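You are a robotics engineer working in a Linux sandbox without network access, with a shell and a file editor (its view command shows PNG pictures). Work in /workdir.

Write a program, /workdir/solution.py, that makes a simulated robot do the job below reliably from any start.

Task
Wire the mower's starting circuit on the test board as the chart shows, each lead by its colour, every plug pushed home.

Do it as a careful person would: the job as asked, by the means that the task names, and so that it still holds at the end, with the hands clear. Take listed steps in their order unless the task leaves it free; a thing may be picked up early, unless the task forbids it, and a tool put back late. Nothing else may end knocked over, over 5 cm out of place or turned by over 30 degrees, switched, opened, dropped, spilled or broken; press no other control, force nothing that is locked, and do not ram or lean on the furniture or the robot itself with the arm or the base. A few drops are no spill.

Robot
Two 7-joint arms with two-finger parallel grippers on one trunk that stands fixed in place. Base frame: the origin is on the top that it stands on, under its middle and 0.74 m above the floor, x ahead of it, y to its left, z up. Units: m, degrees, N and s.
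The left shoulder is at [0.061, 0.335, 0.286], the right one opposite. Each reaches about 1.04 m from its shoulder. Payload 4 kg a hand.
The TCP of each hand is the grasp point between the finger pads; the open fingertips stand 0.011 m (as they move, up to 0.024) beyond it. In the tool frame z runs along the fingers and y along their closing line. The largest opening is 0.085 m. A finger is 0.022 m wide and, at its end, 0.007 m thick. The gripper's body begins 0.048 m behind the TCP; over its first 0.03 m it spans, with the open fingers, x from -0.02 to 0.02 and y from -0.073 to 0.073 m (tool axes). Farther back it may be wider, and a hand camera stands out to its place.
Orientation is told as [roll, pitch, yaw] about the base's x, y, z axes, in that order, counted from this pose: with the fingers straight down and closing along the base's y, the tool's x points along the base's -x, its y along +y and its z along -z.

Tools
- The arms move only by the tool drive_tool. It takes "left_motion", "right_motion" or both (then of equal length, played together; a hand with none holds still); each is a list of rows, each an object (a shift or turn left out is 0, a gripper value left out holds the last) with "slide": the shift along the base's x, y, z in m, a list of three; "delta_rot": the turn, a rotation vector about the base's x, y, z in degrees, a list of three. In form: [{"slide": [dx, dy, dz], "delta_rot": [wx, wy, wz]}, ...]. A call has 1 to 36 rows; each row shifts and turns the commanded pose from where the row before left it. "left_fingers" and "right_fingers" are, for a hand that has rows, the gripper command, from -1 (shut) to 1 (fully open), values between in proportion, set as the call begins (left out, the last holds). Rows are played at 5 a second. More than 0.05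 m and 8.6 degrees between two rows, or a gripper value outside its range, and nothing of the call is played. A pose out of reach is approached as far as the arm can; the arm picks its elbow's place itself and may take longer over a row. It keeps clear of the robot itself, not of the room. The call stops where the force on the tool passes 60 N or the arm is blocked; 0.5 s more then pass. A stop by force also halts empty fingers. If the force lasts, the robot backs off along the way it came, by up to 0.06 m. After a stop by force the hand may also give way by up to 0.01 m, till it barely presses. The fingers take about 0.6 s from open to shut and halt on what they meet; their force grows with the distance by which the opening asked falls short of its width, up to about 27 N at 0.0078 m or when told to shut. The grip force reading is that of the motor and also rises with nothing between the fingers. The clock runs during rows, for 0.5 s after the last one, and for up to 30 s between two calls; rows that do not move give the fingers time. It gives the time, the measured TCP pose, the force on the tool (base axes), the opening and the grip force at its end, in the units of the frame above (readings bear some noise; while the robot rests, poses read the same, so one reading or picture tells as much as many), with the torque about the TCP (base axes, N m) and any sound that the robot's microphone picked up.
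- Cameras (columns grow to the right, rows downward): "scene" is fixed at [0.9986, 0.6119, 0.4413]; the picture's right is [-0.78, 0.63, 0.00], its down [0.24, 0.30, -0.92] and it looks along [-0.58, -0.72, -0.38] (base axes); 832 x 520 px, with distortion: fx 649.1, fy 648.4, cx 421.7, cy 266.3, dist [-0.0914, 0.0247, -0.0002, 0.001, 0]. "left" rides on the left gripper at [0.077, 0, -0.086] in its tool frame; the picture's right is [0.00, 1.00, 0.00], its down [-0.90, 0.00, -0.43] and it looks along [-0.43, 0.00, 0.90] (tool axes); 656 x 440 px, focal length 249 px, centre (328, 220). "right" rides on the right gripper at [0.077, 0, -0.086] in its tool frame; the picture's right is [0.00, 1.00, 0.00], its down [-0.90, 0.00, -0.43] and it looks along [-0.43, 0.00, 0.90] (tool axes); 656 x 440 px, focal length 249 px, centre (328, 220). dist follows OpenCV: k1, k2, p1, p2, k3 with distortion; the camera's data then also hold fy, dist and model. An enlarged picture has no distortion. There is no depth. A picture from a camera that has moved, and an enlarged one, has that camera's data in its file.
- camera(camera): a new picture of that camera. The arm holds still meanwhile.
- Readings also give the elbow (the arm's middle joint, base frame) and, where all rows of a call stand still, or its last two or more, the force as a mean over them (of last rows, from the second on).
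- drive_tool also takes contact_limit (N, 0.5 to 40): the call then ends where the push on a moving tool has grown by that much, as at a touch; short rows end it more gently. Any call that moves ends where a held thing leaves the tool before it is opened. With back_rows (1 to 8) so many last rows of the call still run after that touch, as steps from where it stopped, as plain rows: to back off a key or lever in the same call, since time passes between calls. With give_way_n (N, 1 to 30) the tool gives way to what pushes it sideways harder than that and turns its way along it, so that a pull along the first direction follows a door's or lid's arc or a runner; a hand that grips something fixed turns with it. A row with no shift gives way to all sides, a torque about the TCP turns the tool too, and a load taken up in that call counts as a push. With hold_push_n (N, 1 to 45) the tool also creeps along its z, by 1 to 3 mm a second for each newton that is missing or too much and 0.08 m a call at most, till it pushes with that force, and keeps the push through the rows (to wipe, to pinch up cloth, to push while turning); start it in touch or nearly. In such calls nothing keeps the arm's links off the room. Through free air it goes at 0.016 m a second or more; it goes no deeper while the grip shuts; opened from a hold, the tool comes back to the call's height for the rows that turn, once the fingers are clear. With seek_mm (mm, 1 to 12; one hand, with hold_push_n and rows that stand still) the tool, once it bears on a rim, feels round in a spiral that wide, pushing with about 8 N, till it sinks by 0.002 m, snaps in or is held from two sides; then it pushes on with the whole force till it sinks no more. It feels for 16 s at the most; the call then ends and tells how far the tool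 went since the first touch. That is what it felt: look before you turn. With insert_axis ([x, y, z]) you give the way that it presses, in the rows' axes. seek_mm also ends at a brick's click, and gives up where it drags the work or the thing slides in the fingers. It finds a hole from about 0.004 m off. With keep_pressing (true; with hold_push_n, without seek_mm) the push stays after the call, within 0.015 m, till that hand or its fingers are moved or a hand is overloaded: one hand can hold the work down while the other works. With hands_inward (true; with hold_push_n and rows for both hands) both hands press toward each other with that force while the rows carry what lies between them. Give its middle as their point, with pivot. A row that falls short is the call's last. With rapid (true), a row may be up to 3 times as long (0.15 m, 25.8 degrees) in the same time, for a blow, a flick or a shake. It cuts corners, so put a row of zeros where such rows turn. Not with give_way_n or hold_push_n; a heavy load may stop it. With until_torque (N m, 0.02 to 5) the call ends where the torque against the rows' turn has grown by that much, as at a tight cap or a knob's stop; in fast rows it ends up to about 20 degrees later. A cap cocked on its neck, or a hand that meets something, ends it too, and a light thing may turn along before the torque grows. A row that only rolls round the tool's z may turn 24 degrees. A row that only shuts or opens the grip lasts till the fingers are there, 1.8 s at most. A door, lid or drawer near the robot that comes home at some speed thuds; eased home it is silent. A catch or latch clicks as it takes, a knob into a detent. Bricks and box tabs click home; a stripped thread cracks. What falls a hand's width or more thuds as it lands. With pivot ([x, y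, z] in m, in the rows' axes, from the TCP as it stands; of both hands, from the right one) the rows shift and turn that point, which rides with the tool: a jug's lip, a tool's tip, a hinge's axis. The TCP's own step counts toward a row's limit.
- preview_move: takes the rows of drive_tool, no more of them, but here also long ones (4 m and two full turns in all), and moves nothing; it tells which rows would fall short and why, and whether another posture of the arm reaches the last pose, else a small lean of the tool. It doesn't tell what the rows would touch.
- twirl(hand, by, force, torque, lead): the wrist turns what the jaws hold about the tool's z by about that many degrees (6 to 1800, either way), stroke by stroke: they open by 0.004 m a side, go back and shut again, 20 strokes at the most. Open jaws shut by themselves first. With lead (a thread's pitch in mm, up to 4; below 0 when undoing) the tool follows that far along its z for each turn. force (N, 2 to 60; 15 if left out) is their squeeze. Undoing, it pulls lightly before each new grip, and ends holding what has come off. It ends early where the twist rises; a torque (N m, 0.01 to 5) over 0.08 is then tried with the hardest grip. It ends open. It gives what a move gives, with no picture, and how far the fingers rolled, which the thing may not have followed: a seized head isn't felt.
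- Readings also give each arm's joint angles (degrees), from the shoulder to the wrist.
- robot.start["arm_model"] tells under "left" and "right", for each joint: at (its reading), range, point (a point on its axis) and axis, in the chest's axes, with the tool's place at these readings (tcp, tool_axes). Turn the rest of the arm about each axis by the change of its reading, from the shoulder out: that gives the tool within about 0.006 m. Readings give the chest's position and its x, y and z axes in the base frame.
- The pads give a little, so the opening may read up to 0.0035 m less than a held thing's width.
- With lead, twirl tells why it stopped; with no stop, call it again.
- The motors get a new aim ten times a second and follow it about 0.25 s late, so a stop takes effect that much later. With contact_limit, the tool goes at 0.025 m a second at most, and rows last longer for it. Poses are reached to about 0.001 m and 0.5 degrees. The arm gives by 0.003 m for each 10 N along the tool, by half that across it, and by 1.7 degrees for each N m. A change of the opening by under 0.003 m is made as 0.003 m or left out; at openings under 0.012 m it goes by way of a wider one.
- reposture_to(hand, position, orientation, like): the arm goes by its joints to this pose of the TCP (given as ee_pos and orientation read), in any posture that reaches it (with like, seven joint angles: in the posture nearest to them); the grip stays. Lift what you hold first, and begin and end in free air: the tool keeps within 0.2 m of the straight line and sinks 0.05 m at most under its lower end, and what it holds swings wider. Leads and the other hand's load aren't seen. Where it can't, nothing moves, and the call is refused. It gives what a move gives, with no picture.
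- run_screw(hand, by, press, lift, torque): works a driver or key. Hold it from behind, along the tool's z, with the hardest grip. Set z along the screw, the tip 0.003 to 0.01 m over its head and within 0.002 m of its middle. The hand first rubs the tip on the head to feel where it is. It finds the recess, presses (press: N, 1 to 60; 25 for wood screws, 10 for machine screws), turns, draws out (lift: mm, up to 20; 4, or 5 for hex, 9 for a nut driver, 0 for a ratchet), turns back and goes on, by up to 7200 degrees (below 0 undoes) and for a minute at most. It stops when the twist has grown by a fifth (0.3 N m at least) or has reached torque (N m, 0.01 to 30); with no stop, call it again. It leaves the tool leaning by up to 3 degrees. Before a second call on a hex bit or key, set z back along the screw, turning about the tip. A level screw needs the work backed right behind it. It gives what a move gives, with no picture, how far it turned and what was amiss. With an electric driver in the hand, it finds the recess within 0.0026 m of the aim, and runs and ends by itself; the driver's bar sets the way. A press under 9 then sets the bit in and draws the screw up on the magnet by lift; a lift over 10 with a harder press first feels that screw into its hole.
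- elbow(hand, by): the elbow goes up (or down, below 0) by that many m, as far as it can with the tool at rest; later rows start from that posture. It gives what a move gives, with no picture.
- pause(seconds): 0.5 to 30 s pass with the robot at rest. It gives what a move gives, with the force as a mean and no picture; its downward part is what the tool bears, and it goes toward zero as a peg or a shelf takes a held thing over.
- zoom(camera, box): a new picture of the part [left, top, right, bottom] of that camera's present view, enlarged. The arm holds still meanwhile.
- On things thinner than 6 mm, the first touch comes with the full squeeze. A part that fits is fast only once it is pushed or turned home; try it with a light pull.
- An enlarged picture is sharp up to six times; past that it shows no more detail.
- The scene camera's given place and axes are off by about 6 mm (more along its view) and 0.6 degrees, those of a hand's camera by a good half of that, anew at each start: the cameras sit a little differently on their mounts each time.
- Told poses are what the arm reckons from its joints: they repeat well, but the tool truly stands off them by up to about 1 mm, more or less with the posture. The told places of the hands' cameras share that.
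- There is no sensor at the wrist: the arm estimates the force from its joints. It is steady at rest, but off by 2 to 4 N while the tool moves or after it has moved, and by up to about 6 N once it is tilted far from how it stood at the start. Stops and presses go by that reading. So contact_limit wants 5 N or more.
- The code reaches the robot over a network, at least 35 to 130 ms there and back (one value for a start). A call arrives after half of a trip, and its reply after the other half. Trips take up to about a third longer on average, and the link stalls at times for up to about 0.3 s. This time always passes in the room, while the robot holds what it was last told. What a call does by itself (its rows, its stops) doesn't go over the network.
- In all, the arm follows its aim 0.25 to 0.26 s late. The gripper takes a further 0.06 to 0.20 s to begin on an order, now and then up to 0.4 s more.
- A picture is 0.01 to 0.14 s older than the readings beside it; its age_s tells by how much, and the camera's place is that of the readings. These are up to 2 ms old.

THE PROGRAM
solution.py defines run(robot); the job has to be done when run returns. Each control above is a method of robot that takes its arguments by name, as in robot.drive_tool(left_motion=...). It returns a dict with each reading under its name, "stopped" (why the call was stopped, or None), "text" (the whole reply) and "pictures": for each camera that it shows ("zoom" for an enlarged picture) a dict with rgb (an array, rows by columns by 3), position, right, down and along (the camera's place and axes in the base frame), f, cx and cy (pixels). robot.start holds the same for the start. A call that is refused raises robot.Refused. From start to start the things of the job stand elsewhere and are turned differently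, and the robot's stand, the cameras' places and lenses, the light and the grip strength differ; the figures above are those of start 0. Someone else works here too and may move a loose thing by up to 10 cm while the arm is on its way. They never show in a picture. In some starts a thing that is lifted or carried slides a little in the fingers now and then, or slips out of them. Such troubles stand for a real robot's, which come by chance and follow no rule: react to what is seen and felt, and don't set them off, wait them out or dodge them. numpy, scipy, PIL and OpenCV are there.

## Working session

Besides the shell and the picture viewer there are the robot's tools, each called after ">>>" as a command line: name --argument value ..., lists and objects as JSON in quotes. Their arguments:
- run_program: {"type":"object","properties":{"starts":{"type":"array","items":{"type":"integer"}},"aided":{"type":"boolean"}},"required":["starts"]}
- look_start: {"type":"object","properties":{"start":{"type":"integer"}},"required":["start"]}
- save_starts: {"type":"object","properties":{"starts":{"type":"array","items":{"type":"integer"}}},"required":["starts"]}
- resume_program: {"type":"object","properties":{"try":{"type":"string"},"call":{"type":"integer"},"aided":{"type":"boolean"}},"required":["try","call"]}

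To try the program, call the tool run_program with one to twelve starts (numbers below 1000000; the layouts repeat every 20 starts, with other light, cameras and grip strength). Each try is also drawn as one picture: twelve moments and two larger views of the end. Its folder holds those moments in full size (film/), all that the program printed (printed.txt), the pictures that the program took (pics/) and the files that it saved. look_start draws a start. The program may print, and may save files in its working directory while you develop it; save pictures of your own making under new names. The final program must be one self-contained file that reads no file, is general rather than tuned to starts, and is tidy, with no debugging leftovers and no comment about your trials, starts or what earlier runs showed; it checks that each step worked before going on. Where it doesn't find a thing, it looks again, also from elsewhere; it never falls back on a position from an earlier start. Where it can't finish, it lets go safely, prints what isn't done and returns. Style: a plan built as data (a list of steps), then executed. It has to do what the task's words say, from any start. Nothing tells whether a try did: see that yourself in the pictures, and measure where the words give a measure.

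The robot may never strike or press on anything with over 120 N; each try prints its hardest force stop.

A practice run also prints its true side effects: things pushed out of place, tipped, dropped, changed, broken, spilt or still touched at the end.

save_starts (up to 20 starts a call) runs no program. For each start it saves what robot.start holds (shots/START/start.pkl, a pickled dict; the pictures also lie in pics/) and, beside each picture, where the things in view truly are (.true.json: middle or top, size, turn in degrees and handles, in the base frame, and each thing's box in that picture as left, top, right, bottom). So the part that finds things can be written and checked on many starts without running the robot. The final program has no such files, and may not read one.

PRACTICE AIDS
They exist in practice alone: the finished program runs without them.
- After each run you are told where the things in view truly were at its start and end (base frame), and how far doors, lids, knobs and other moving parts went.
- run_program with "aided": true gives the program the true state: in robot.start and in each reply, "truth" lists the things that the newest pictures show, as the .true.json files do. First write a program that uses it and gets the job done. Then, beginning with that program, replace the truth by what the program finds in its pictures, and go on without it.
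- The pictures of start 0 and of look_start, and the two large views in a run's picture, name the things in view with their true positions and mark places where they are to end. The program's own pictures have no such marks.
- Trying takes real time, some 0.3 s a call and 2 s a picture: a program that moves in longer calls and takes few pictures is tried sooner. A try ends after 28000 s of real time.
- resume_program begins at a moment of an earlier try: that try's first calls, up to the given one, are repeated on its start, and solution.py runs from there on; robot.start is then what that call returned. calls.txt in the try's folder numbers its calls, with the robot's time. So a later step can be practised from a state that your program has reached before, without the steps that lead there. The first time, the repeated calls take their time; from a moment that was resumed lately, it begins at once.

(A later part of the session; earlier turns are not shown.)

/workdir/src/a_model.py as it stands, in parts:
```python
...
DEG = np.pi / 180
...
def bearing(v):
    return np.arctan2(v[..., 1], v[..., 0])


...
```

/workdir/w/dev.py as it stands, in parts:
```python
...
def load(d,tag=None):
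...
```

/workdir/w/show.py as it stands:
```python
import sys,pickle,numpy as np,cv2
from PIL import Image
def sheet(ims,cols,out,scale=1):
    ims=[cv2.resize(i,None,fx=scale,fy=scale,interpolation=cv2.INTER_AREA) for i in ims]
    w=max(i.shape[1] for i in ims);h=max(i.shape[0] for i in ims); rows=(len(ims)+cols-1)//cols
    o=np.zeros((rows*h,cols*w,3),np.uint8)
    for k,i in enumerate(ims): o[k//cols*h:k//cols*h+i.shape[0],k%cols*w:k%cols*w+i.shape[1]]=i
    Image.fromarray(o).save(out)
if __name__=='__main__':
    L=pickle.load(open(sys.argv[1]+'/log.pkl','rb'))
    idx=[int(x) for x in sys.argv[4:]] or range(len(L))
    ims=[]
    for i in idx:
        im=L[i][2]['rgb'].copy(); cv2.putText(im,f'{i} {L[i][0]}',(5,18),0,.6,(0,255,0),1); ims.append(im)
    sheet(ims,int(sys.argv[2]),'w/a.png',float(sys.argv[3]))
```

```bash
cd /workdir && cat src/c_arm.py src/d_rig.py
```

```text
# ---------------------------------------------------------------------------------------------
# The arms and the room they move in
# ---------------------------------------------------------------------------------------------

SWIVELS = span(75 * DEG, 15 * DEG)  # the elbow's places round the line from shoulder to wrist
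JOINT_WEIGHTS = np.array([1.0, 1.0, 0.7, 1.0, 0.5, 0.7, 0.3])
REST = np.radians([70, 15, 0, 70, 0, 95, 0])  # high up and out to the arm's own side
FINGERTIP, PAD_HALF = np.array([0.0, 0.0, 0.024]), 0.011
DOWNWARD = np.diag([1.0, -1.0, -1.0])  # the tool's axes with the fingers down and the camera toward x


def hand_balls(opening):
    """Balls that fill the hand, as rows of x, y, z and radius in the tool's frame."""
    gap = opening / 2
    paired = [(0.007, gap + 0.004, 0.019, 0.005), (-0.007, gap + 0.004, 0.019, 0.005),
              (0, gap + 0.003, 0.003, 0.012), (0, gap + 0.004, -0.012, 0.013), (0, gap + 0.016, -0.032, 0.019),
              (0, 0.049, -0.058, 0.02), (0, 0.051, -0.08, 0.02), (0, 0.02, -0.07, 0.025), (0, 0.02, -0.095, 0.027),
              (0.057, 0.03, -0.158, 0.026)]
    single = [(-0.043, 0, -0.095, 0.02), (-0.043, 0, -0.115, 0.02), (0.05, 0, -0.11, 0.02), (0.081, 0, -0.102, 0.023),
              (0.057, 0, -0.158, 0.026), (0, 0, -0.125, 0.044), (0, 0, -0.16, 0.048), (0, 0, -0.21, 0.052),
              (0, 0, -0.26, 0.052), (0, 0, -0.31, 0.056)]
    return np.concatenate([paired, np.multiply(paired, [1, -1, 1, 1]), single])


def carried(position, rotation, points):
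    """Points of the tool's frame in the base frame, for one or many poses of the tool."""
    return position[..., None, :] + points @ transposed(rotation)


def crowding(clearance, wanted):
    """The cost of having less clearance than wanted; none at all is ruled out."""
    return np.where(clearance < 0, np.inf, (np.maximum(wanted - clearance, 0) / wanted) ** 2)


class Arm:
    """An arm's joints, from the robot's own model."""

    def __init__(self, start, hand):
        model, chest, middle = start["arm_model"][hand], np.array(start["chest axes"]), start["chest position"]
        self.at, self.limits = np.radians(model["at"]), np.radians(model["range"]).T
        self.limits[0, 3] = 12 * DEG  # an arm stretched further can't be steered
        self.pivots, self.axes = model["point"] @ chest + middle, unit(model["axis"] @ chest)
        self.tcp, self.tool = model["tcp"] @ chest + middle, (model["tool_axes"] @ chest).T
        tcp, _, pivots, axes = self.forward(np.zeros(7))
        self.signs = np.sign(axes.sum(1))
        self.shoulder = np.r_[pivots[0, :2], pivots[1, 2]]
        self.upper, self.fore, self.wrist = np.diff(np.r_[pivots[1::2, 2], tcp[2]])
        self.offsets = np.diff(pivots[[0, 2, 4], 1])
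        self.rest = REST * self.signs * [np.sign(self.shoulder[1]), 1, 1, 1, 1, 1, 1]

    def forward(self, joints):
        """The tool's position and rotation and the joints' pivots and axes at these joint angles."""
        rotation, shift, pivots, axes = np.eye(3), np.zeros(joints.shape[:-1] + (3,)), [], []
        for i in range(7):
            pivots.append(rotation @ self.pivots[i] + shift)
            axes.append(rotation @ self.axes[i] + 0 * shift)
            turn = Rotation.from_rotvec(np.reshape(joints[..., i] - self.at[i], (-1, 1)) * self.axes[i])
            rotation = rotation @ turn.as_matrix().reshape(joints.shape[:-1] + (3, 3))
            shift = pivots[-1] - rotation @ self.pivots[i]
        return rotation @ self.tcp + shift, rotation @ self.tool, np.stack(pivots, -2), np.stack(axes, -2)

    def postures(self, position, rotation):
        """For each tool pose, the joint angles, elbow and wrist for every swivel and both flips of the wrist."""
        aim = way = (position - self.wrist * rotation[..., 2] - self.shoulder)[..., None, :]
        for _ in range(3):
            reach = np.linalg.norm(way, axis=-1, keepdims=True)
            along = way / reach
            above = unit(UP - along * along[..., 2:])
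            outward = np.cos(SWIVELS)[:, None] * above + np.sin(SWIVELS)[:, None] * np.cross(along, above)
            cosine = np.clip((self.upper ** 2 + reach ** 2 - self.fore ** 2) / (2 * self.upper * reach), -1, 1)
            upper = cosine * along + np.sqrt(1 - cosine ** 2) * outward
            side = np.where((upper * aim)[..., :2].sum(-1) < 0, -1, 1)
            angles = [bearing(upper * side[..., None]), side * np.arccos(np.clip(upper[..., 2], -1, 1))]
            first = spin(2, angles[0]) @ spin(1, angles[1])
            fore = turned(transposed(first), unit(way - self.upper * upper))
            angles += [bearing(fore), np.arccos(fore[..., 2])]
            second = first @ spin(2, angles[2]) @ spin(1, angles[3])
            way = aim - self.offsets[0] * first[..., 1] - self.offsets[1] * second[..., 1]
        rest = transposed(second) @ (rotation * [-1, -1, 1])[..., None, :, :]
        angles += [bearing(rest[..., 2]), np.arccos(np.clip(rest[..., 2, 2], -1, 1)),
                   np.arctan2(rest[..., 2, 1], -rest[..., 2, 0])]
        joints = np.stack(angles, -1)
        flipped = wrap(joints * [1, 1, 1, 1, 1, -1, 1] + [0, 0, 0, 0, np.pi, 0, np.pi])
        joints = np.concatenate([joints, flipped], -2) * self.signs
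        return joints, self.shoulder + self.upper * upper, self.shoulder + aim

    def strain(self, joints):
        """The cost of joint angles near their limits."""
        margin = np.minimum(joints - self.limits[0], self.limits[1] - joints)
        return crowding(margin - 3 * DEG, 15 * DEG).sum(-1)

    def capsules(self, joints):
        """The arm above its shoulder as capsules: one end, the other, radius."""
        tcp, _, pivots, _ = self.forward(joints)
        return [(pivots[1], pivots[3], 0.06), (pivots[3], pivots[5], 0.06), (pivots[5], tcp, 0.1)]


class Room:
    """What the arms have to keep clear of."""

    def __init__(self, arms):
        self.board = self.chart = None
        self.plugged = []  # the sockets that hold a plug
        self.posts = [(arm.shoulder * [1, 1, 0], arm.shoulder, 0.05) for arm in arms.values()]
        self.posts += [(np.zeros(3), np.array([-0.2, 0, 1.0]), 0.035), (np.zeros(3), np.array([0.04, 0, 0.08]), 0.05)]
        self.arms = {hand: arm.capsules(arm.rest) for hand, arm in arms.items()}

    def socket(self, name):
        return placed(self.board, SOCKETS[name])

    def tall_things(self, points, hand, own_base=True):
        """The distance from the robot's other parts, from the chart and from the unseen room behind the robot."""
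        posts = [post for name, post in zip(HANDS + (None, None), self.posts) if own_base or name != hand]
        posts += self.arms[other(hand)]
        distance = np.min([segment_distance(points, a, b) - radius for a, b, radius in posts], 0)
        distance = np.minimum(distance, box_distance(points, (-9, -9, -9), (-0.07, 9, 0.27)))
        if self.chart is not None:
            local = relative(self.chart, points)
            top = CHART_HEIGHT * np.sin(CHART_SLOPE)
            body = box_distance(local, (-CHART_DEPTH, -CHART_HALF_WIDTH, -9), (0, CHART_HALF_WIDTH, top))
            face = local[..., 0] * np.sin(CHART_SLOPE) + local[..., 2] * np.cos(CHART_SLOPE)
            distance = np.minimum(distance, np.maximum(body, face) - 0.005)
        return distance

    def low_things(self, points):
        """The distance from the board and the plugs in it, with the rise of their cords."""
        distance = np.full(points.shape[:-1], 0.05)
        if self.board is not None:
            local = relative(self.board, points)
            near = (np.abs(local) < [0.2, 0.3, 0.26]).all(-1)
            local = local[near]
            distances = [box_distance(local, low, high) for low, high, _ in BOARD_BOXES]
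            for name in self.plugged:
                foot = np.array(SOCKETS[name])
                distances.append(segment_distance(local, foot, foot + UP * 0.055) - 0.007)
            distance[near] = np.minimum(np.min(distances, 0), 0.05)
        return distance

    def hand_cost(self, hand, position, rotation, balls, wanted=0.015):
        """The cost of the hand's nearness to things, at each of the tool's poses."""
        centres, radii = carried(position, rotation, balls[:, :3]), balls[:, 3]
        low = np.minimum(self.low_things(centres), np.where(radii > 0.015, centres[..., 2], 1)) - radii
        low = np.where(low + radii < 0.05, low, 1)
        tall = self.tall_things(centres, hand) - radii
        return crowding(low.min(-1), wanted) + crowding(tall.min(-1), 0.04)

    def link_cost(self, hand, shoulder, elbow, wrist):
        """The cost of the upper arm's and the forearm's nearness to things."""
        points = [shoulder + t * (elbow - shoulder) for t in (0.6, 1.0)]
        points += [elbow + t * (wrist - elbow) for t in (0.25, 0.5, 0.75)]
        points = np.stack(points, -2)
        clearance = np.minimum(self.tall_things(points, hand, own_base=False), points[..., 2] - 0.15)
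        return crowding(clearance.min(-1) - 0.055, 0.05)


def other(hand):
    return HANDS[1 - HANDS.index(hand)]


# ---------------------------------------------------------------------------------------------
# Moving and looking
# ---------------------------------------------------------------------------------------------

class Rig:
    """The robot, with what it last told and what is known of its cameras and its room."""

    def __init__(self, robot):
        self.robot, self.told = robot, dict(robot.start)
        self.arms = {hand: Arm(robot.start, hand) for hand in HANDS}
        self.room = Room(self.arms)
        self.mounts = {hand: np.zeros(6) for hand in HANDS}
        self.random = np.random.default_rng(0)
        self.lenses = {}  # each hand's camera, placed in the tool's frame
        for hand in HANDS:
            picture, (position, rotation) = robot.start["pictures"][hand], self.pose(hand)
            self.lenses[hand] = {**picture, "position": (picture["position"] - position) @ rotation,
                                 **{name: picture[name] @ rotation for name in ("right", "down", "along")}}

    def call(self, name, **arguments):
        try:
            reply = getattr(self.robot, name)(**arguments)
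        except self.robot.Refused as refusal:
            raise Trouble(f"{name} was refused: {refusal}") from refusal
        self.told.update(reply)
        return reply

    def pose(self, hand):
        turn = Rotation.from_euler("xyz", self.told[f"{hand}_orientation"], degrees=True)
        return np.array(self.told[f"{hand}_ee_pos"]), turn.as_matrix() * [-1, 1, -1]

    def joints(self, hand):
        return np.radians(self.told[f"{hand}_joint angles"])

    def opening(self, hand):
        return self.told[f"{hand}_opening"]

    def force(self, hand):
        return np.array(self.told[f"{hand}_ft_force"])

    # ---- straight moves ----

    def drive(self, hand, poses, step=0.02, opening=None, **options):
        """Moves the tool straight through these poses, by at most step a row."""
        (position, rotation), rows = self.pose(hand), []
        for goal, aim in poses:
            shift, turn = goal - position, Rotation.from_matrix(aim @ rotation.T).as_rotvec(degrees=True)
            count = int(max(np.linalg.norm(shift) / step, np.linalg.norm(turn) / 7)) + 1
            rows += [{"slide": (shift / count).tolist(), "delta_rot": (turn / count).tolist()}] * count
            position, rotation = goal, aim
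        if opening is not None:
            options[f"{hand}_fingers"] = opening / 0.0425 - 1
        for first in range(0, len(rows), 36):
            reply = self.call("drive_tool", **{f"{hand}_motion": rows[first:first + 36]}, **options)
            if reply["stopped"]:
                break
        return reply

    def shift(self, hand, by, **options):
        position, rotation = self.pose(hand)
        return self.drive(hand, [(position + by, rotation)], **options)

    def set_fingers(self, hand, opening):
        return self.call("drive_tool", **{f"{hand}_motion": [{}] * 3, f"{hand}_fingers": opening / 0.0425 - 1})

    # ---- moves by the joints ----

    def hop(self, hand, joints):
        """A short move by the joints."""
        position, rotation, _, _ = self.arms[hand].forward(joints)
        orientation = Rotation.from_matrix(rotation * [-1, 1, -1]).as_euler("xyz", degrees=True)
        reply = self.call("reposture_to", hand=hand, position=position.tolist(), orientation=orientation.tolist(),
                          like=np.degrees(joints).tolist())
        if reply["stopped"] or np.linalg.norm(self.pose(hand)[0] - position) > 0.01:
            raise Trouble(f"the {hand} arm didn't get there ({reply['stopped']})")

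    def travel(self, hand, goal):
        """Takes the empty hand to these joint angles by a way that keeps high and clear of things."""
        arm, start, room = self.arms[hand], self.joints(hand), copy.copy(self.room)
        if np.abs(goal - start).max() < DEG:
            return
        room.arms = {name: self.arms[name].capsules(self.joints(name)) for name in HANDS}
        balls, times = hand_balls(self.opening(hand)), np.linspace(0, 1, 51)
        straight, bulge = start + times[:, None] * (goal - start), np.interp(times, [0, 0.12, 0.88, 1], [0, 1, 1, 0])

        def costs(detours):
            ways = straight + bulge[:, None] * detours[:, None]
            position, rotation, pivots, _ = arm.forward(ways)
            lowest = (carried(position, rotation, balls[:, :3])[..., 2] - balls[:, 3]).min(-1)
            cost = room.hand_cost(hand, position, rotation, balls, 0.03) + 0.2 * arm.strain(ways)
            cost += room.link_cost(hand, arm.shoulder, pivots[..., 3, :], pivots[..., 5, :])
            cost += (np.maximum(0.2 - lowest, 0) / 0.12) ** 2
            cost = np.where(np.cumprod(np.isinf(cost), 1), 3, np.minimum(cost, 1e4))  # a tight start may be left
            return cost.mean(1) + 0.3 * np.linalg.norm(detours, axis=1) + 0.1 * detours.any(1)

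        detours = self.random.normal(size=(90, 7)) * self.random.uniform(0, 0.6, (90, 1))
        detours[:5] = np.outer([0, 0.1, 0.2, 0.35, 0.5], [0, -1, 0, 0, 0, 0.5, 0])
        for spread in (0.15, 0.06, 0):
            cost = costs(detours)
            best = detours[np.argsort(cost)[:4]]
            detours = np.r_[best, np.repeat(best, 10, 0) + self.random.normal(size=(40, 7)) * spread]
        if cost.min() > 100:
            raise Trouble(f"no clear way for the {hand} arm")
        way = straight + bulge[:, None] * best[0]
        corners = way[[0, 6, 44, 50]] if best[0].any() else way[[0, 50]]
        for a, b in zip(corners, corners[1:]):
            count = int(np.max(np.abs(b - a) * [1, 1, 1, 1, 0.8, 0.8, 0.4]) / (40 * DEG)) + 1
            for joints in np.linspace(a, b, count + 1)[1:]:
                self.hop(hand, joints)

    def park(self, hand):
        if np.abs(self.joints(hand) - self.arms[hand].rest).max() > 10 * DEG:
            self.travel(hand, self.arms[hand].rest)

    def go(self, hand, goal):
        """Brings this hand to the joint angles, with the other one out of its way."""
        self.park(other(hand))
        self.travel(hand, goal)

    def rate(self, hand, position, rotation, cost, start=None, effort=0.0):
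        """For ways of the tool (poses along the second axis) with costs so far: their costs with the
        arm's share, and the joint angles along each. effort weighs the move from start to the first pose."""
        arm, chosen = self.arms[hand], np.isfinite(cost)
        cost, result = cost.copy(), np.zeros(position.shape[:2] + (7,))
        if not chosen.any():
            return cost, result
        joints, elbow, wrist = arm.postures(position[chosen], rotation[chosen])
        toll = arm.strain(joints) + np.tile(self.room.link_cost(hand, arm.shoulder, elbow, wrist) + 0.3 * SWIVELS ** 2, 2)
        toll /= np.sqrt(position.shape[1])
        total, links = toll[:, 0], []
        if start is not None:
            total = total + effort * np.linalg.norm((joints[:, 0] - start) * JOINT_WEIGHTS, axis=-1)
        for k in range(1, position.shape[1]):
            change = joints[:, k, :, None] - joints[:, k - 1, None]
            steps = total[:, None] + 0.5 * ((change * JOINT_WEIGHTS) ** 2).sum(-1)
            steps[np.abs(change).max(-1) > 70 * DEG] = np.inf
            links.append(steps.argmin(-1))
            total = steps.min(-1) + toll[:, k]
        rows, picks = np.arange(len(total)), [total.argmin(1)]
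        for link in links[::-1]:
            picks.insert(0, link[rows, picks[0]])
        cost[chosen] += total.min(1)
        result[chosen] = joints[rows[:, None], np.arange(len(picks)), np.array(picks).T]
        return cost, result

    # ---- pictures ----

    def lens_shows(self, hand, points):
        """Which of the points the hand's camera would show now."""
        (position, rotation), balls = self.pose(hand), hand_balls(self.opening(hand))
        lens = View(self.lenses[hand], self.mounts[hand])
        lens.cover_with(balls[:, :3], balls[:, 3])
        return lens.shows((points - position) @ rotation)

    def picture(self, hand, points=None, margin=0.0):
        """A picture from the hand's camera; with points, one enlarged on them and a margin in metres."""
        position, rotation = self.pose(hand)
        if points is None:
            picture = self.call("camera", camera=hand)["pictures"][hand]
        else:
            lens, local = View(self.lenses[hand], self.mounts[hand]), (np.atleast_2d(points) - position) @ rotation
            pixels = np.clip(lens.project(local), 0, lens.size)
            margin = margin * lens.focal[0] / np.linalg.norm(local.mean(0) - lens.eye)
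            size = lens.size * np.clip(((np.ptp(pixels, axis=0) + 2 * margin) / lens.size).max(), 1 / 6, 1)
            corner = np.clip((pixels.min(0) + pixels.max(0) - size) / 2, 0, lens.size - size)
            picture = self.call("zoom", camera=hand, box=np.r_[corner, corner + size].tolist())["pictures"]["zoom"]
        view, balls = View(picture, self.mounts[hand]), hand_balls(self.opening(hand))
        view.cover_with(carried(position, rotation, balls[:, :3]), balls[:, 3])
        return view

    def look_at(self, points, distance, hands=HANDS, toward=UP, unlike=()):
        """Puts a hand's camera where it sees the points from about that far and from that side, turned
        well away from the rotations in unlike. Tells which hand."""
        slants = np.r_[[[0, 0]], grid(np.radians([15, 30, 45]), np.arange(8) * 45 * DEG)]
        slant, side, roll = np.c_[np.repeat(slants, 12, 0), np.tile(np.arange(12) * 30 * DEG, len(slants))].T
        facing = spin(2, bearing(toward)) @ spin(1, np.arccos(toward[2])) @ spin(2, side) @ spin(1, slant)
        rotation = facing @ spin(2, roll - side) @ spin(1, -10 * DEG) @ DOWNWARD  # the fingers hide the picture's foot
        eyes = points.mean(0) + distance * facing[..., 2]
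        base = 2.5 * slant ** 2
        if self.room.board is not None:
            base += 4 * np.array([hidden_by_board(self.room.board, eye, points).mean() for eye in eyes])
        for earlier in unlike:
            base += 3 * np.maximum(1.5 - Rotation.from_matrix(rotation @ earlier.T).magnitude(), 0)
        sights, options = points + np.linspace(0.15, 0.9, 8)[:, None, None, None] * (eyes[:, None] - points), []
        for hand in hands:
            lens, balls = View(self.lenses[hand], self.mounts[hand]), hand_balls(self.opening(hand))
            position = eyes - turned(rotation, lens.eye)
            pixels = lens.project((points - position[:, None]) @ rotation)
            cost = base + 4 * np.mean(~lens.inside(pixels, 8) | (pixels[..., 1] > 0.54 * lens.size[1]), 1)
            cost += 4 * (self.room.tall_things(sights, hand) < 0).any(0).mean(1)
            cost += self.room.hand_cost(hand, position, rotation, balls, 0.04)
            cost += (np.maximum(0.2 - position[:, 2], 0) / 0.05) ** 2
            cost, joints = self.rate(hand, position[:, None], rotation[:, None], cost, self.joints(hand), 0.25)
            options.append((cost.min(), hand, joints[cost.argmin(), 0]))
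        cost, hand, joints = min(options, key=lambda option: option[0])
        if not np.isfinite(cost):
            raise Trouble("no arm can look there")
        self.go(hand, joints)
        return hand
```

```bash
cd /workdir && cat src/f_job.py src/g_run.py src/z_dev.py w/dev.py; cat w/t4.py; ls runs
```

```text
# ---------------------------------------------------------------------------------------------
# The job
# ---------------------------------------------------------------------------------------------

class Job:
    """The steps of the job and what they have found out."""

    def __init__(self, robot):
        self.rig = Rig(robot)
        self.room = self.rig.room
        self.stations = []  # what the hands' cameras saw of the labels
        self.wiring = {}  # colour: its two sockets

    def raise_hands(self):
        for hand in HANDS:
            self.rig.shift(hand, UP * max(0.0, 0.34 - self.rig.pose(hand)[0][2]), step=0.03, opening=OPEN)

    def find_board(self):
        """Guesses from the scene camera where the board is and makes sure of it from above."""
        rig = self.rig
        for attempt in range(2):
            scene = View(rig.call("camera", camera="scene")["pictures"]["scene"])
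            for _, guess in guess_board(scene):
                place = placed(guess, grid([-0.13, 0.13], [-0.25, 0.25], [0.05]))
                try:
                    hand = rig.look_at(place, 0.42)
                except Trouble:
                    continue
                board, score = match_board(rig.picture(hand, place, 0.08), guess)
                note("board", guess, board, score)
                if score > 0.5:
                    self.room.board = board
                    return
            for hand in HANDS:
                rig.park(hand)
        raise Trouble("the board wasn't found")

    def study_chart(self):
        """Finds the chart behind the board and reads which sockets each lead joins."""
        rig, room, seen, rotations = self.rig, self.room, {}, []
        near = np.r_[placed(room.board, [-0.19, 0, 0])[:2], room.board[2]]
        for attempt in range(4):
            panel = placed(near, on_chart(*grid([-0.3, 0, 0.3], [0, 0.15, 0.3]).T))
            facing = spin(2, near[2]) @ spin(1, 45 * DEG) @ UP
            hand = rig.look_at(panel, 0.5, toward=facing, unlike=rotations[-1:])
            rotations.append(rig.pose(hand)[1])
            view = rig.picture(hand)
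            chart, score = find_chart(view, near, (0.12, 0.25), 20 * DEG, 0.005)
            note("chart", near, chart, score)
            if score < 0.4:
                continue
            view = rig.picture(hand, placed(chart, on_chart(*grid([-0.21, 0.21], [0, 0.3]).T)), 0.02)
            room.chart = near = find_chart(view, chart, (0.018, 0.03), 4 * DEG, 0.002)[0]
            seen.update(read_chart(view, room.chart))
            self.wiring = {colour: [name for name in seen if seen[name] == colour] for colour in COLOURS}
            note(room.chart, seen)
            if all(len(sockets) == 2 for sockets in self.wiring.values()):
                return
        raise Trouble("the chart couldn't be read")

    def calibrate_camera(self, hand):
        """Measures the sockets' labels from several sides, which gives the board's pose and the camera's mount."""
        rig, room, rotations = self.rig, self.room, []
        halves = [[name for name in SOCKETS if SOCKETS[name][1] * side > 0] for side in (1, -1)]
        own = placed(room.board, [SOCKETS[name] for name in halves[HANDS.index(hand)]])
        for side in np.radians([0, 90, 180, 270, 45, 225, 315]):
            rig.look_at(own, 0.23, [hand], unit(heading(side) + 1.7 * UP), rotations[-2:])
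            rotations.append(rig.pose(hand)[1])
            pictures = []
            for names in halves:
                labels = placed(room.board, label_edges(names)[0])
                if rig.lens_shows(hand, labels).mean() > 0.6:
                    view = rig.picture(hand, labels, 0.02)
                    board, score = match_near(view, room.board, names)
                    note("labels", hand, score, board - room.board)
                    if score > 0.5:
                        pictures.append((view, measure_labels(view, board)))
            if pictures:
                self.stations.append((hand, pictures))
            if sum(name == hand for name, _ in self.stations) >= 4:
                board, mounts, _ = calibrate(room.board, rig.mounts, self.stations)
                self.stations = [(name, [(view, measure_labels(view, board, 0.001)) for view, _ in pictures])
                                 for name, pictures in self.stations]
                room.board, rig.mounts, miss = calibrate(board, mounts, self.stations)
                note("calibrated", room.board, rig.mounts, miss)
                if miss < 0.5:
                    return
        raise Trouble(f"the {hand} camera couldn't be calibrated")


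PLAN = [
    ("raise the hands", Job.raise_hands),
    ("find the board", Job.find_board),
    ("read the chart", Job.study_chart),
    ("calibrate the left camera", Job.calibrate_camera, "left"),
    ("calibrate the right camera", Job.calibrate_camera, "right"),
]


def run(robot):
    job = Job(robot)
    for what, step, *arguments in PLAN:
        step(job, *arguments)


# ======== development hooks ========
import pickle, os, time as _time, traceback
np.set_printoptions(precision=4, suppress=True, linewidth=250, legacy="1.25")
DEV = {"calls": 0, "log": [], "time": 0.0, "tag": "", "truth": {}}


def _fmt(x):
    if isinstance(x, (float, np.floating)):
        return f"{x:.4g}"
    return str(x)


def note(*a):
    with open("notes.txt", "a") as f:
        f.write(f"[{DEV['calls']} t{DEV['time']:.0f}] " + " ".join(_fmt(x) for x in a) + "\n")


_call = Rig.call


def _logged(self, name, **arguments):
    DEV["calls"] += 1
    try:
        reply = _call(self, name, **arguments)
    except Trouble as e:
        note("REFUSED", name, str(e)[:300])
        raise
    DEV["time"] = reply.get("time", DEV["time"])
    hand = arguments.get("hand") or arguments.get("camera") or ("left" if "left_motion" in arguments else "right")
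    if reply.get("pictures"):
        import inspect
        tag = "/".join(f.function for f in inspect.stack()[1:4] if f.function not in ("picture", "<listcomp>"))
        pic = list(reply["pictures"].values())[0]
        entry = dict(call=DEV["calls"], tag=tag, hand=hand, picture=pic, truth=reply.get("truth"), board=self.room.board,
                     mount=self.mounts.get(hand), pose=self.pose(hand) if hand != "scene" else None,
                     opening=self.opening(hand) if hand != "scene" else None, extra=DEV["tag"])
        entry["picture"] = {**pic, "rgb": cv2.imencode(".png", np.asarray(pic["rgb"]))[1]}
        with open("log.pkl", "ab") as f:
            pickle.dump(entry, f)
    else:
        with open("moves.txt", "a") as f:
            like = np.round(np.array(arguments["like"]) - reply[hand + "_joint angles"]) if "like" in arguments else ""
            extra = {k: v for k, v in reply.items() if not k.startswith(("left_", "right_", "chest")) and k not in ("text", "pictures", "truth", "time", "stopped")}
            f.write(f"{DEV['calls']} t{DEV['time']} {name[:5]} {hand} {reply.get(hand+'_ee_pos')} {reply.get(hand+'_orientation')} F{reply.get(hand+'_ft_force')} op {reply.get(hand+'_opening')} {reply.get(hand+'_finger_force')} q{reply.get(hand+'_joint angles')} {like} {reply['stopped'] or ''} {extra or ''}\n")
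    return reply


Rig.call = _logged


def checkpoint(job, name):
    robot, job.rig.robot = job.rig.robot, None
    stations, job.stations = job.stations, []
    with open(f"state_{DEV['calls']}.pkl", "wb") as f:
        pickle.dump((name, _plain(job)), f)
    job.rig.robot, job.stations = robot, stations


def _plain(job):
    rig = dict(job.rig.__dict__)
    rig["told"] = {k: v for k, v in rig["told"].items() if k != "pictures"}
    rig["arms"] = {h: a.__dict__ for h, a in rig["arms"].items()}
    rig["room"] = rig["room"].__dict__
    return {**{k: v for k, v in job.__dict__.items() if k not in ("rig", "room")}, "rig": rig}


def revive(path, robot=None):
    name, d = pickle.load(open(path, "rb"))
    def make(cls, fields):
        o = cls.__new__(cls); o.__dict__.update(fields); return o
    rig = make(Rig, d["rig"])
    rig.arms = {h: make(Arm, a) for h, a in rig.arms.items()}
    rig.room, rig.robot = make(Room, rig.room), robot
    return name, make(Job, {**d, "rig": rig, "room": rig.room})


def run(robot):
    first = 0
    if "arm_model" in robot.start:
        job = Job(robot)
    else:
        path = open("/workdir/resume.txt").read().strip()
        first, job = revive(path, robot)
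        DEV["calls"] = int(path.split("_")[-1][:-4])
    for i, (what, step, *arguments) in enumerate(PLAN):
        if i < first:
            continue
        checkpoint(job, i)
        t = _time.time()
        note("==", what)
        try:
            step(job, *arguments)
        except Trouble as e:
            print("TROUBLE in", what, e); note("TROUBLE", e)
            break
        note("took", round(_time.time() - t), "s real")
    checkpoint(job, len(PLAN))


def dev_plugshots(job):
    rig = job.rig
    truth = rig.call("camera", camera="scene")["truth"]
    for colour in ("red", "blue"):
        t = [t for t in truth if t["name"] == colour + " plug"][0]
        c = np.array(t["centre"]); rots = []
        pts = c + 0.03 * np.outer([-1, 1], heading(np.array((t["yaw"] - 90) * DEG)))
        for k in range(3):
            hand = rig.look_at(pts, 0.27, ["right"] if colour == "red" else HANDS, unit(heading(np.array(k * 2.1)) + 2 * UP), rots)
            rots.append(rig.pose(hand)[1])
            rig.shift(hand, rots[-1][:, 2] * 0.09)
            rig.picture(hand, pts, 0.005)
            rig.shift(hand, -rots[-1][:, 2] * 0.09)
    for side in (-1, 1):
        hand = rig.look_at(placed(job.room.board, grid([-.1, .2], [side * .2, side * .55], [0])), 0.42)
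        rig.picture(hand)


PLAN.append(("plugshots", dev_plugshots))
import sys,glob,pickle,time,os; sys.path.insert(0,'/workdir/w')
exec(''.join(open(f).read() for f in sorted(glob.glob('/workdir/src/*.py'))))
def note(*a): print(*[_fmt(x) for x in a])
from show import sheet
def load(d,tag=None):
    out=[]
    with open(d+'/log.pkl','rb') as f:
        while True:
            try: e=pickle.load(f)
            except EOFError: break
            if tag and tag not in e['tag']: continue
            e['picture']['rgb']=cv2.imdecode(e['picture']['rgb'],1); out.append(e)
    return out
def viewof(e,mount=None):
    v=View(e['picture'],(e['mount'] if e['mount'] is not None else np.zeros(6)) if mount is None else mount)
    if e['pose'] is not None:
        b=hand_balls(e['opening']); v.cover_with(carried(*e['pose'],b[:,:3]),b[:,3])
    return v
def lab(e,im=None):
    im=e['picture']['rgb'].copy() if im is None else im
    cv2.putText(im,f"{e['call']} {e['hand'][0]} {e['tag'][:34]}",(5,20),0,.7,(0,255,0),2); return im
def draw(im,v,m,u,col=(0,255,0),r=20):
    along, radius, angle, lengthwise, coloured=plug_outline()
    aside=unit(np.cross(u,m-v.eye)); away=np.cross(aside,u)*np.sign((m-v.eye)@u)*-lengthwise[:,None]
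    P=m+along[:,None]*u+radius[:,None]*(np.cos(angle)[:,None]*aside+np.sin(angle)[:,None]*away)
    for p in v.project(P): cv2.circle(im,(int((p[0]-.5)*16),int((p[1]-.5)*16)),r,col,-1,cv2.LINE_AA,4)
if __name__=='__main__':
    # dev.py run cols scale [tag | call numbers]
    L=load(sys.argv[1]); a=sys.argv[4:]
    if a and a[0].isdigit(): L=[e for e in L if str(e['call']) in a]
    elif a: L=[e for e in L if any(x in e['tag'] for x in a)]
    sheet([lab(e) for e in L],int(sys.argv[2]),'/workdir/w/a.png',float(sys.argv[3]))
from dev import *
import json
cases=[]
for d in sorted(glob.glob('/workdir/runs/013_*')):
    L=load(d,'dev_plugshots')
    for e in L[-2:]: cases.append((d[-8:],viewof(e),L[0]['truth']+e['truth'],e['board']))
for s in range(0,40,2):
    st=pickle.load(open(f'/workdir/shots/{s}/start.pkl','rb'))
    for h in HANDS:
        v=View(st['pictures'][h]); b=hand_balls(.085); R=Rotation.from_euler('xyz',st[h+'_orientation'],degrees=True).as_matrix()*[-1,1,-1]
        v.cover_with(carried(np.array(st[h+'_ee_pos']),R,b[:,:3]),b[:,3])
        cases.append((f'{s}{h[0]}',v,json.load(open(f'/workdir/shots/{s}/pics/000_{h}.true.json'))['things']+json.load(open(f'/workdir/shots/{s}/pics/000_scene.true.json'))['things'],None))
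T=[];Fa=[];t0=time.time();ims=[]
for name,v,truth,board in cases:
    mid=v.eye+v.axes[2]*(-v.eye[2]/v.axes[2,2]); pts=level_points(mid,.33,.006,.0015); im=v.rgb.astype(np.uint8).copy(); bad=False
    for c in COLOURS:
        tr={tuple(t['centre']):t['yaw'] for t in truth if t['name']==c+' plug'}
        tr=[(np.array(k)-.004*heading(np.array((y-90)*DEG)),(y-90)*DEG) for k,y in tr.items()]
        vis=[t for t in tr if v.shows(t[0]+np.outer([-.03,0,.03],heading(np.array(t[1])))).all() and np.abs(t[0]-mid)[:2].max()<.3]
        if not vis and board is None: continue
        f=find_plugs(v,c,pts,np.ones(pts.shape[:2],bool))
        for sc,m,u,con in f:
            d=[np.linalg.norm(m-t[0]) for t in tr]
            if d and min(d)<.015:
                t=tr[int(np.argmin(d))]; T.append((sc,con,min(d),abs(wrap(bearing(u)-t[1]))/DEG))
                if T[-1][3]>15 or sc<.3: print(name,c,'weak',T[-1]); draw(im,v,m,u,(255,0,255),12); bad=True
            else:
                Fa.append((sc,con))
                if sc>.27: print(name,c,'false',round(sc,2),round(con,2),m); draw(im,v,m,u,(0,255,0),12); bad=True
        for t in vis:
            if not any(np.linalg.norm(p[1]-t[0])<.015 for p in f): print(name,c,'missed',t[0]); draw(im,v,t[0],heading(np.array(t[1])),(0,255,255),12); bad=True
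    if bad: ims.append(im)
print(len(T),np.percentile(T,[0,5,25,50,95,100],axis=0)); print(len(Fa),np.percentile(Fa,[50,90,99,100],axis=0),time.time()-t0)
if ims: sheet(ims[:9],3,'/workdir/w/a.png',.95)
002_start0
003_start0
004_start0
005_start0
006_start0
007_start0
008_start0
010_start0
011_start0
012_start0
012_start2
012_start5
013_start1
013_start10
013_start14
013_start29
```

```bash
cd /workdir && python3 w/dev.py runs/013_start1 4 0.7 dev_plugshots && python3 -c "
from PIL import Image; print(Image.open('w/a.png').size)"
```

```text
(2328, 1092)
```

View /workdir/w/a.png

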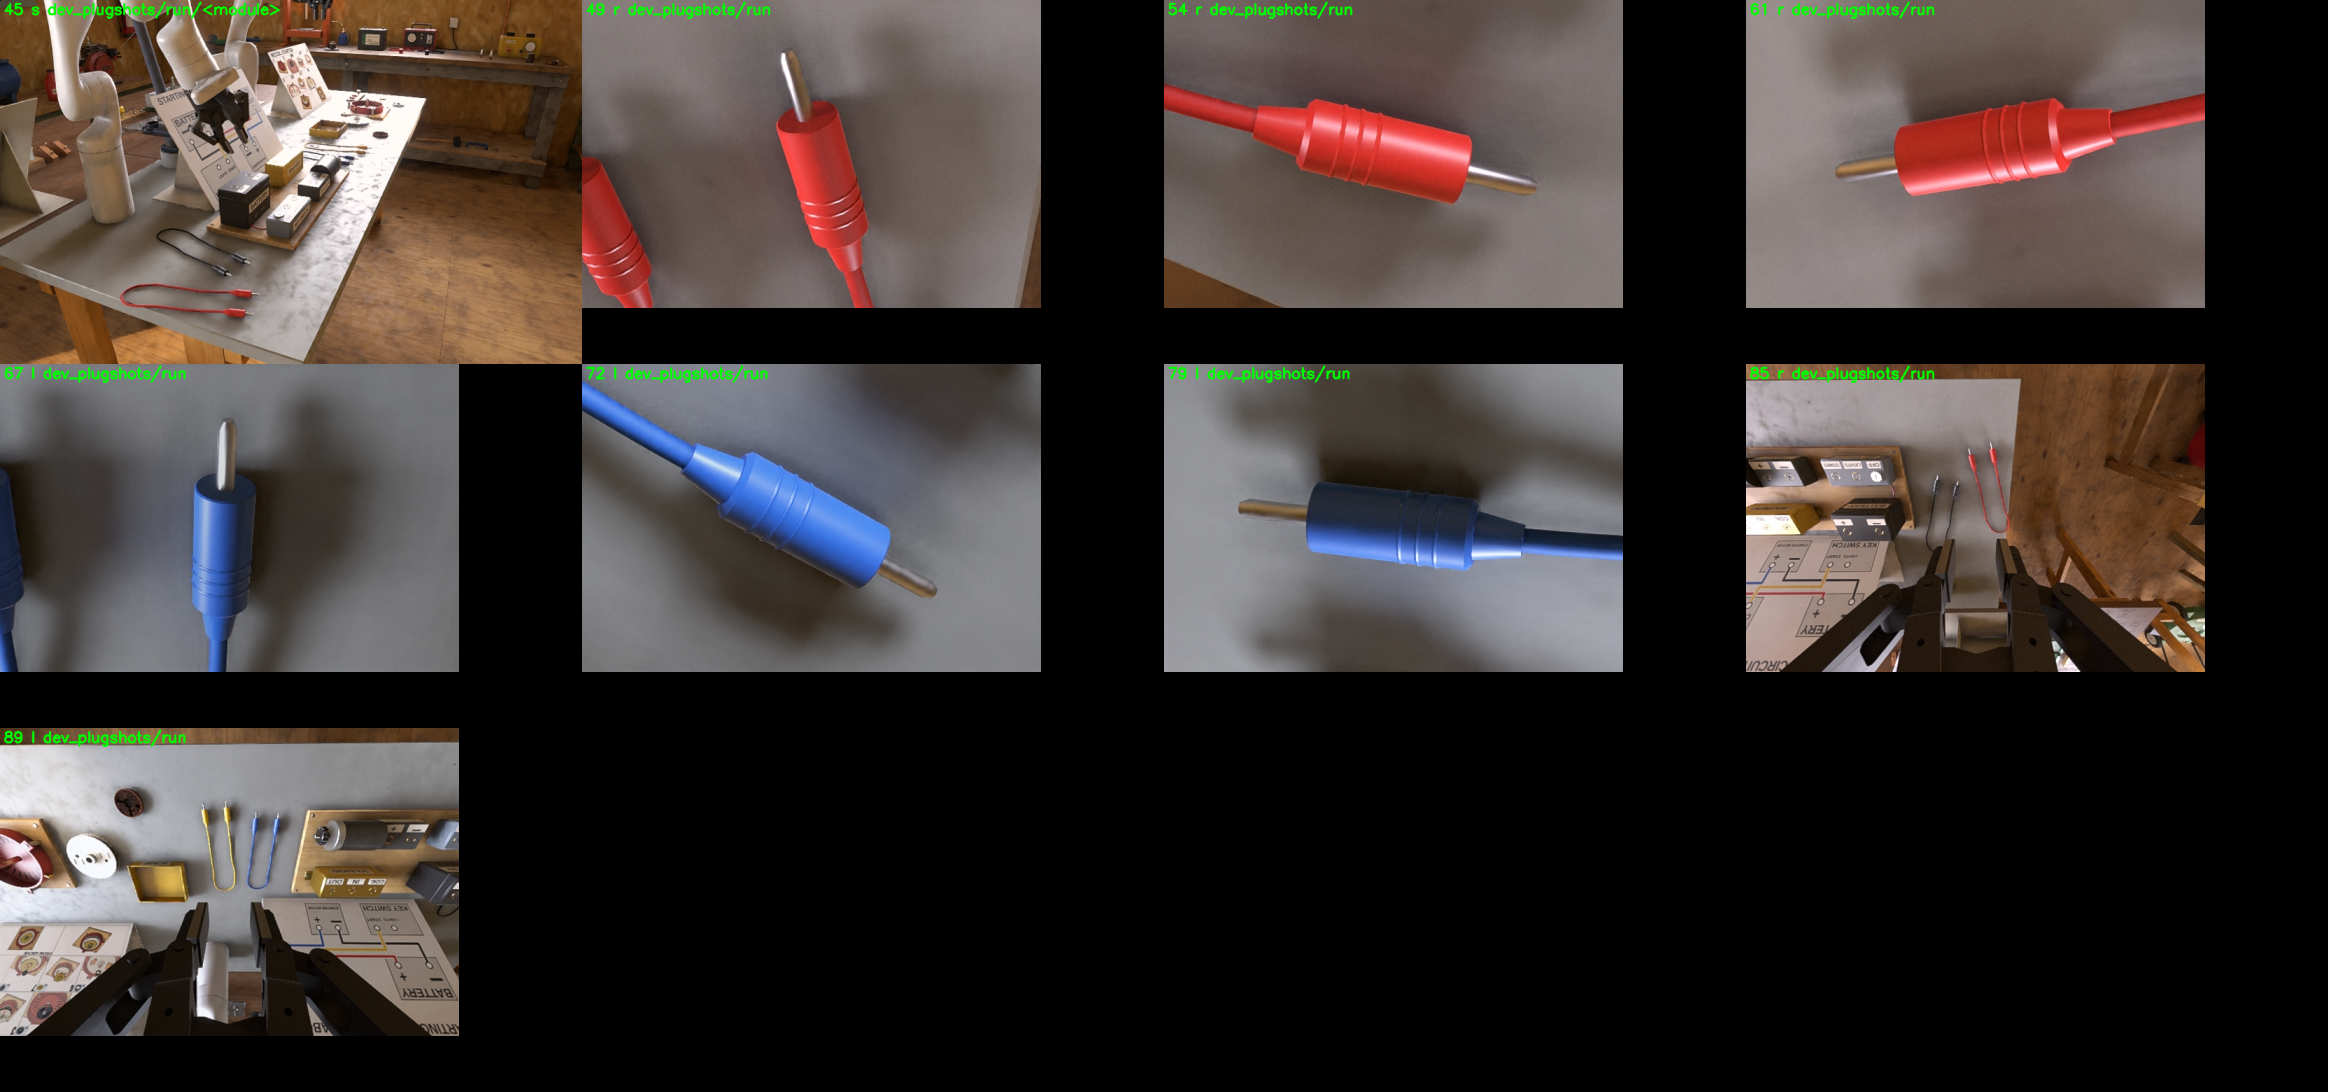

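```bash
cd /workdir && cat w/show.py && python3 -c "
import sys; sys.path.insert(0,'w')
from show import sheet
from PIL import Image
import numpy as np
ims=[np.array(Image.open(f'shots/{s}/pics/000_right.png').convert('RGB'))[:330] for s in range(0,40)]
sheet(ims,6,'w/a.png',.5)"
```

```text
import sys,pickle,numpy as np,cv2
from PIL import Image
def sheet(ims,cols,out,scale=1):
    ims=[cv2.resize(i,None,fx=scale,fy=scale,interpolation=cv2.INTER_AREA) for i in ims]
    w=max(i.shape[1] for i in ims);h=max(i.shape[0] for i in ims); rows=(len(ims)+cols-1)//cols
    o=np.zeros((rows*h,cols*w,3),np.uint8)
    for k,i in enumerate(ims): o[k//cols*h:k//cols*h+i.shape[0],k%cols*w:k%cols*w+i.shape[1]]=i
    Image.fromarray(o).save(out)
if __name__=='__main__':
    L=pickle.load(open(sys.argv[1]+'/log.pkl','rb'))
    idx=[int(x) for x in sys.argv[4:]] or range(len(L))
    ims=[]
    for i in idx:
        im=L[i][2]['rgb'].copy(); cv2.putText(im,f'{i} {L[i][0]}',(5,18),0,.6,(0,255,0),1); ims.append(im)
    sheet(ims,int(sys.argv[2]),'w/a.png',float(sys.argv[3]))
```

View /workdir/w/a.png

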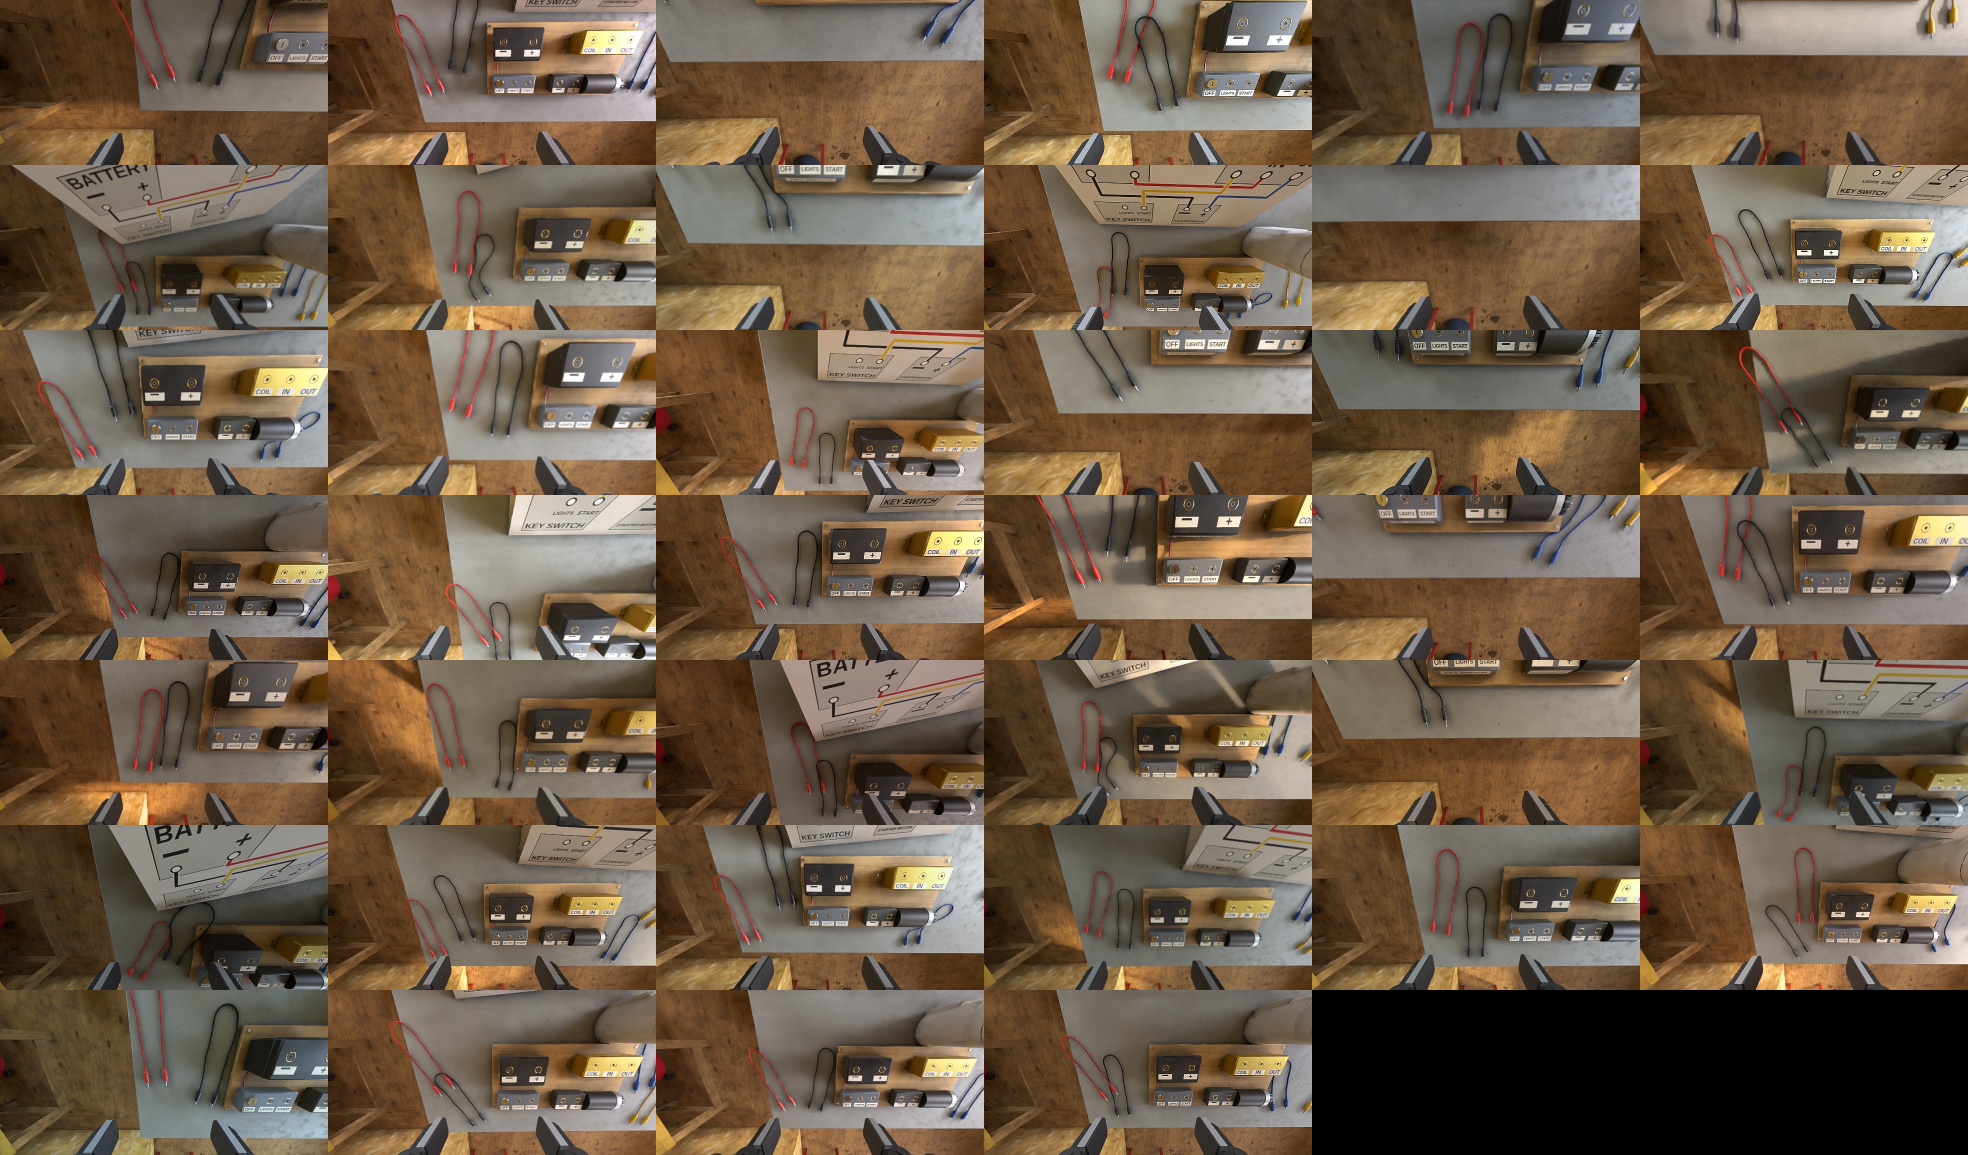

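```bash
cd /workdir && cat > w/t5.py <<'EOF'
from dev import *
st=pickle.load(open('/workdir/shots/0/start.pkl','rb'))
print(np.array(st['arm_model']['left']['range']).T)
for s in range(20):
    st=pickle.load(open(f'/workdir/shots/{s}/start.pkl','rb')); p=st['pictures']['scene']
    import json
    T=json.load(open(f'/workdir/shots/{s}/pics/000_scene.true.json'))['things']
    b=[t for t in T if 'board' in t['name']][0]
    d=np.array(p['position'])-b['centre']
    print(s,np.round(b['centre'][:2],2),'cam bearing %.0f dist %.2f z %.2f'%(bearing(d)/DEG,np.linalg.norm(d),d[2]),end=' | ')
    if s%3==2: print()
print([ (t['name']) for t in T]); print([t for t in T if 'plug' in t['name']][0])
EOF
python3 w/t5.py; ls runs/013_start1; tail -5 runs/013_start1/moves.txt
```

```text
[[-175. -126. -175.    2. -175. -117. -175.]
 [ 175.  126.  175.  145.  175.  117.  175.]]
calls.txt
film
film.png
log.pkl
moves.txt
notes.txt
pics
printed.txt
solution.py
state_0.pkl
state_12.pkl
state_2.pkl
state_26.pkl
state_44.pkl
state_8.pkl
state_89.pkl
83 t171.7 repos left [0.2055, 0.7265, 0.41] [-0.2, 0.1, -110.0] F[1.2, -1.5, 0.7] op 0.03 0.0 q[-67.5, 14.9, 3.4, 70.2, -0.7, 94.9, 0.7] [-2.  0. -3. -0.  1.  0. -1.]  
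84 t174.3 repos right [0.4871, -0.4735, 0.3281] [0.1, -4.8, 179.9] F[-1.5, -0.7, 1.1] op 0.03 0.0 q[-36.1, 25.7, -30.1, 73.3, 13.3, 89.0, 7.0] [ 1. -0.  1. -0. -0.  0.  1.]  
86 t177.1 repos right [0.2052, -0.7259, 0.4104] [-0.1, -0.2, 109.8] F[-1.2, -1.0, -0.4] op 0.03 0.0 q[-70.8, 15.2, -1.0, 69.7, 0.1, 95.4, -0.3] [ 1. -0.  1.  0. -0. -0.  0.]  
87 t180.2 repos left [0.4275, 0.5547, 0.3662] [-1.2, -3.3, -144.9] F[-0.7, 0.6, -0.6] op 0.03 0.1 q[-39.7, 19.4, -13.2, 72.6, 5.1, 91.9, -8.0] [-0.  0. -0.  0. -0. -0. -0.]  
88 t182.2 repos left [0.4933, 0.2755, 0.3316] [-0.4, -4.9, -180.0] F[-1.3, 0.1, -1.2] op 0.03 0.0 q[-12.2, 24.0, -30.2, 75.1, 10.8, 88.8, -17.0] [-0.  0. -0. -0. -0.  0.  0.]  Traceback (most recent call last):
  File "/workdir/w/t5.py", line 8, in <module>
    b=[t for t in T if 'board' in t['name']][0]
      ~~~~~~~~~~~~~~~~~~~~~~~~~~~~~~~~~~~~~~^^^
IndexError: list index out of range
```

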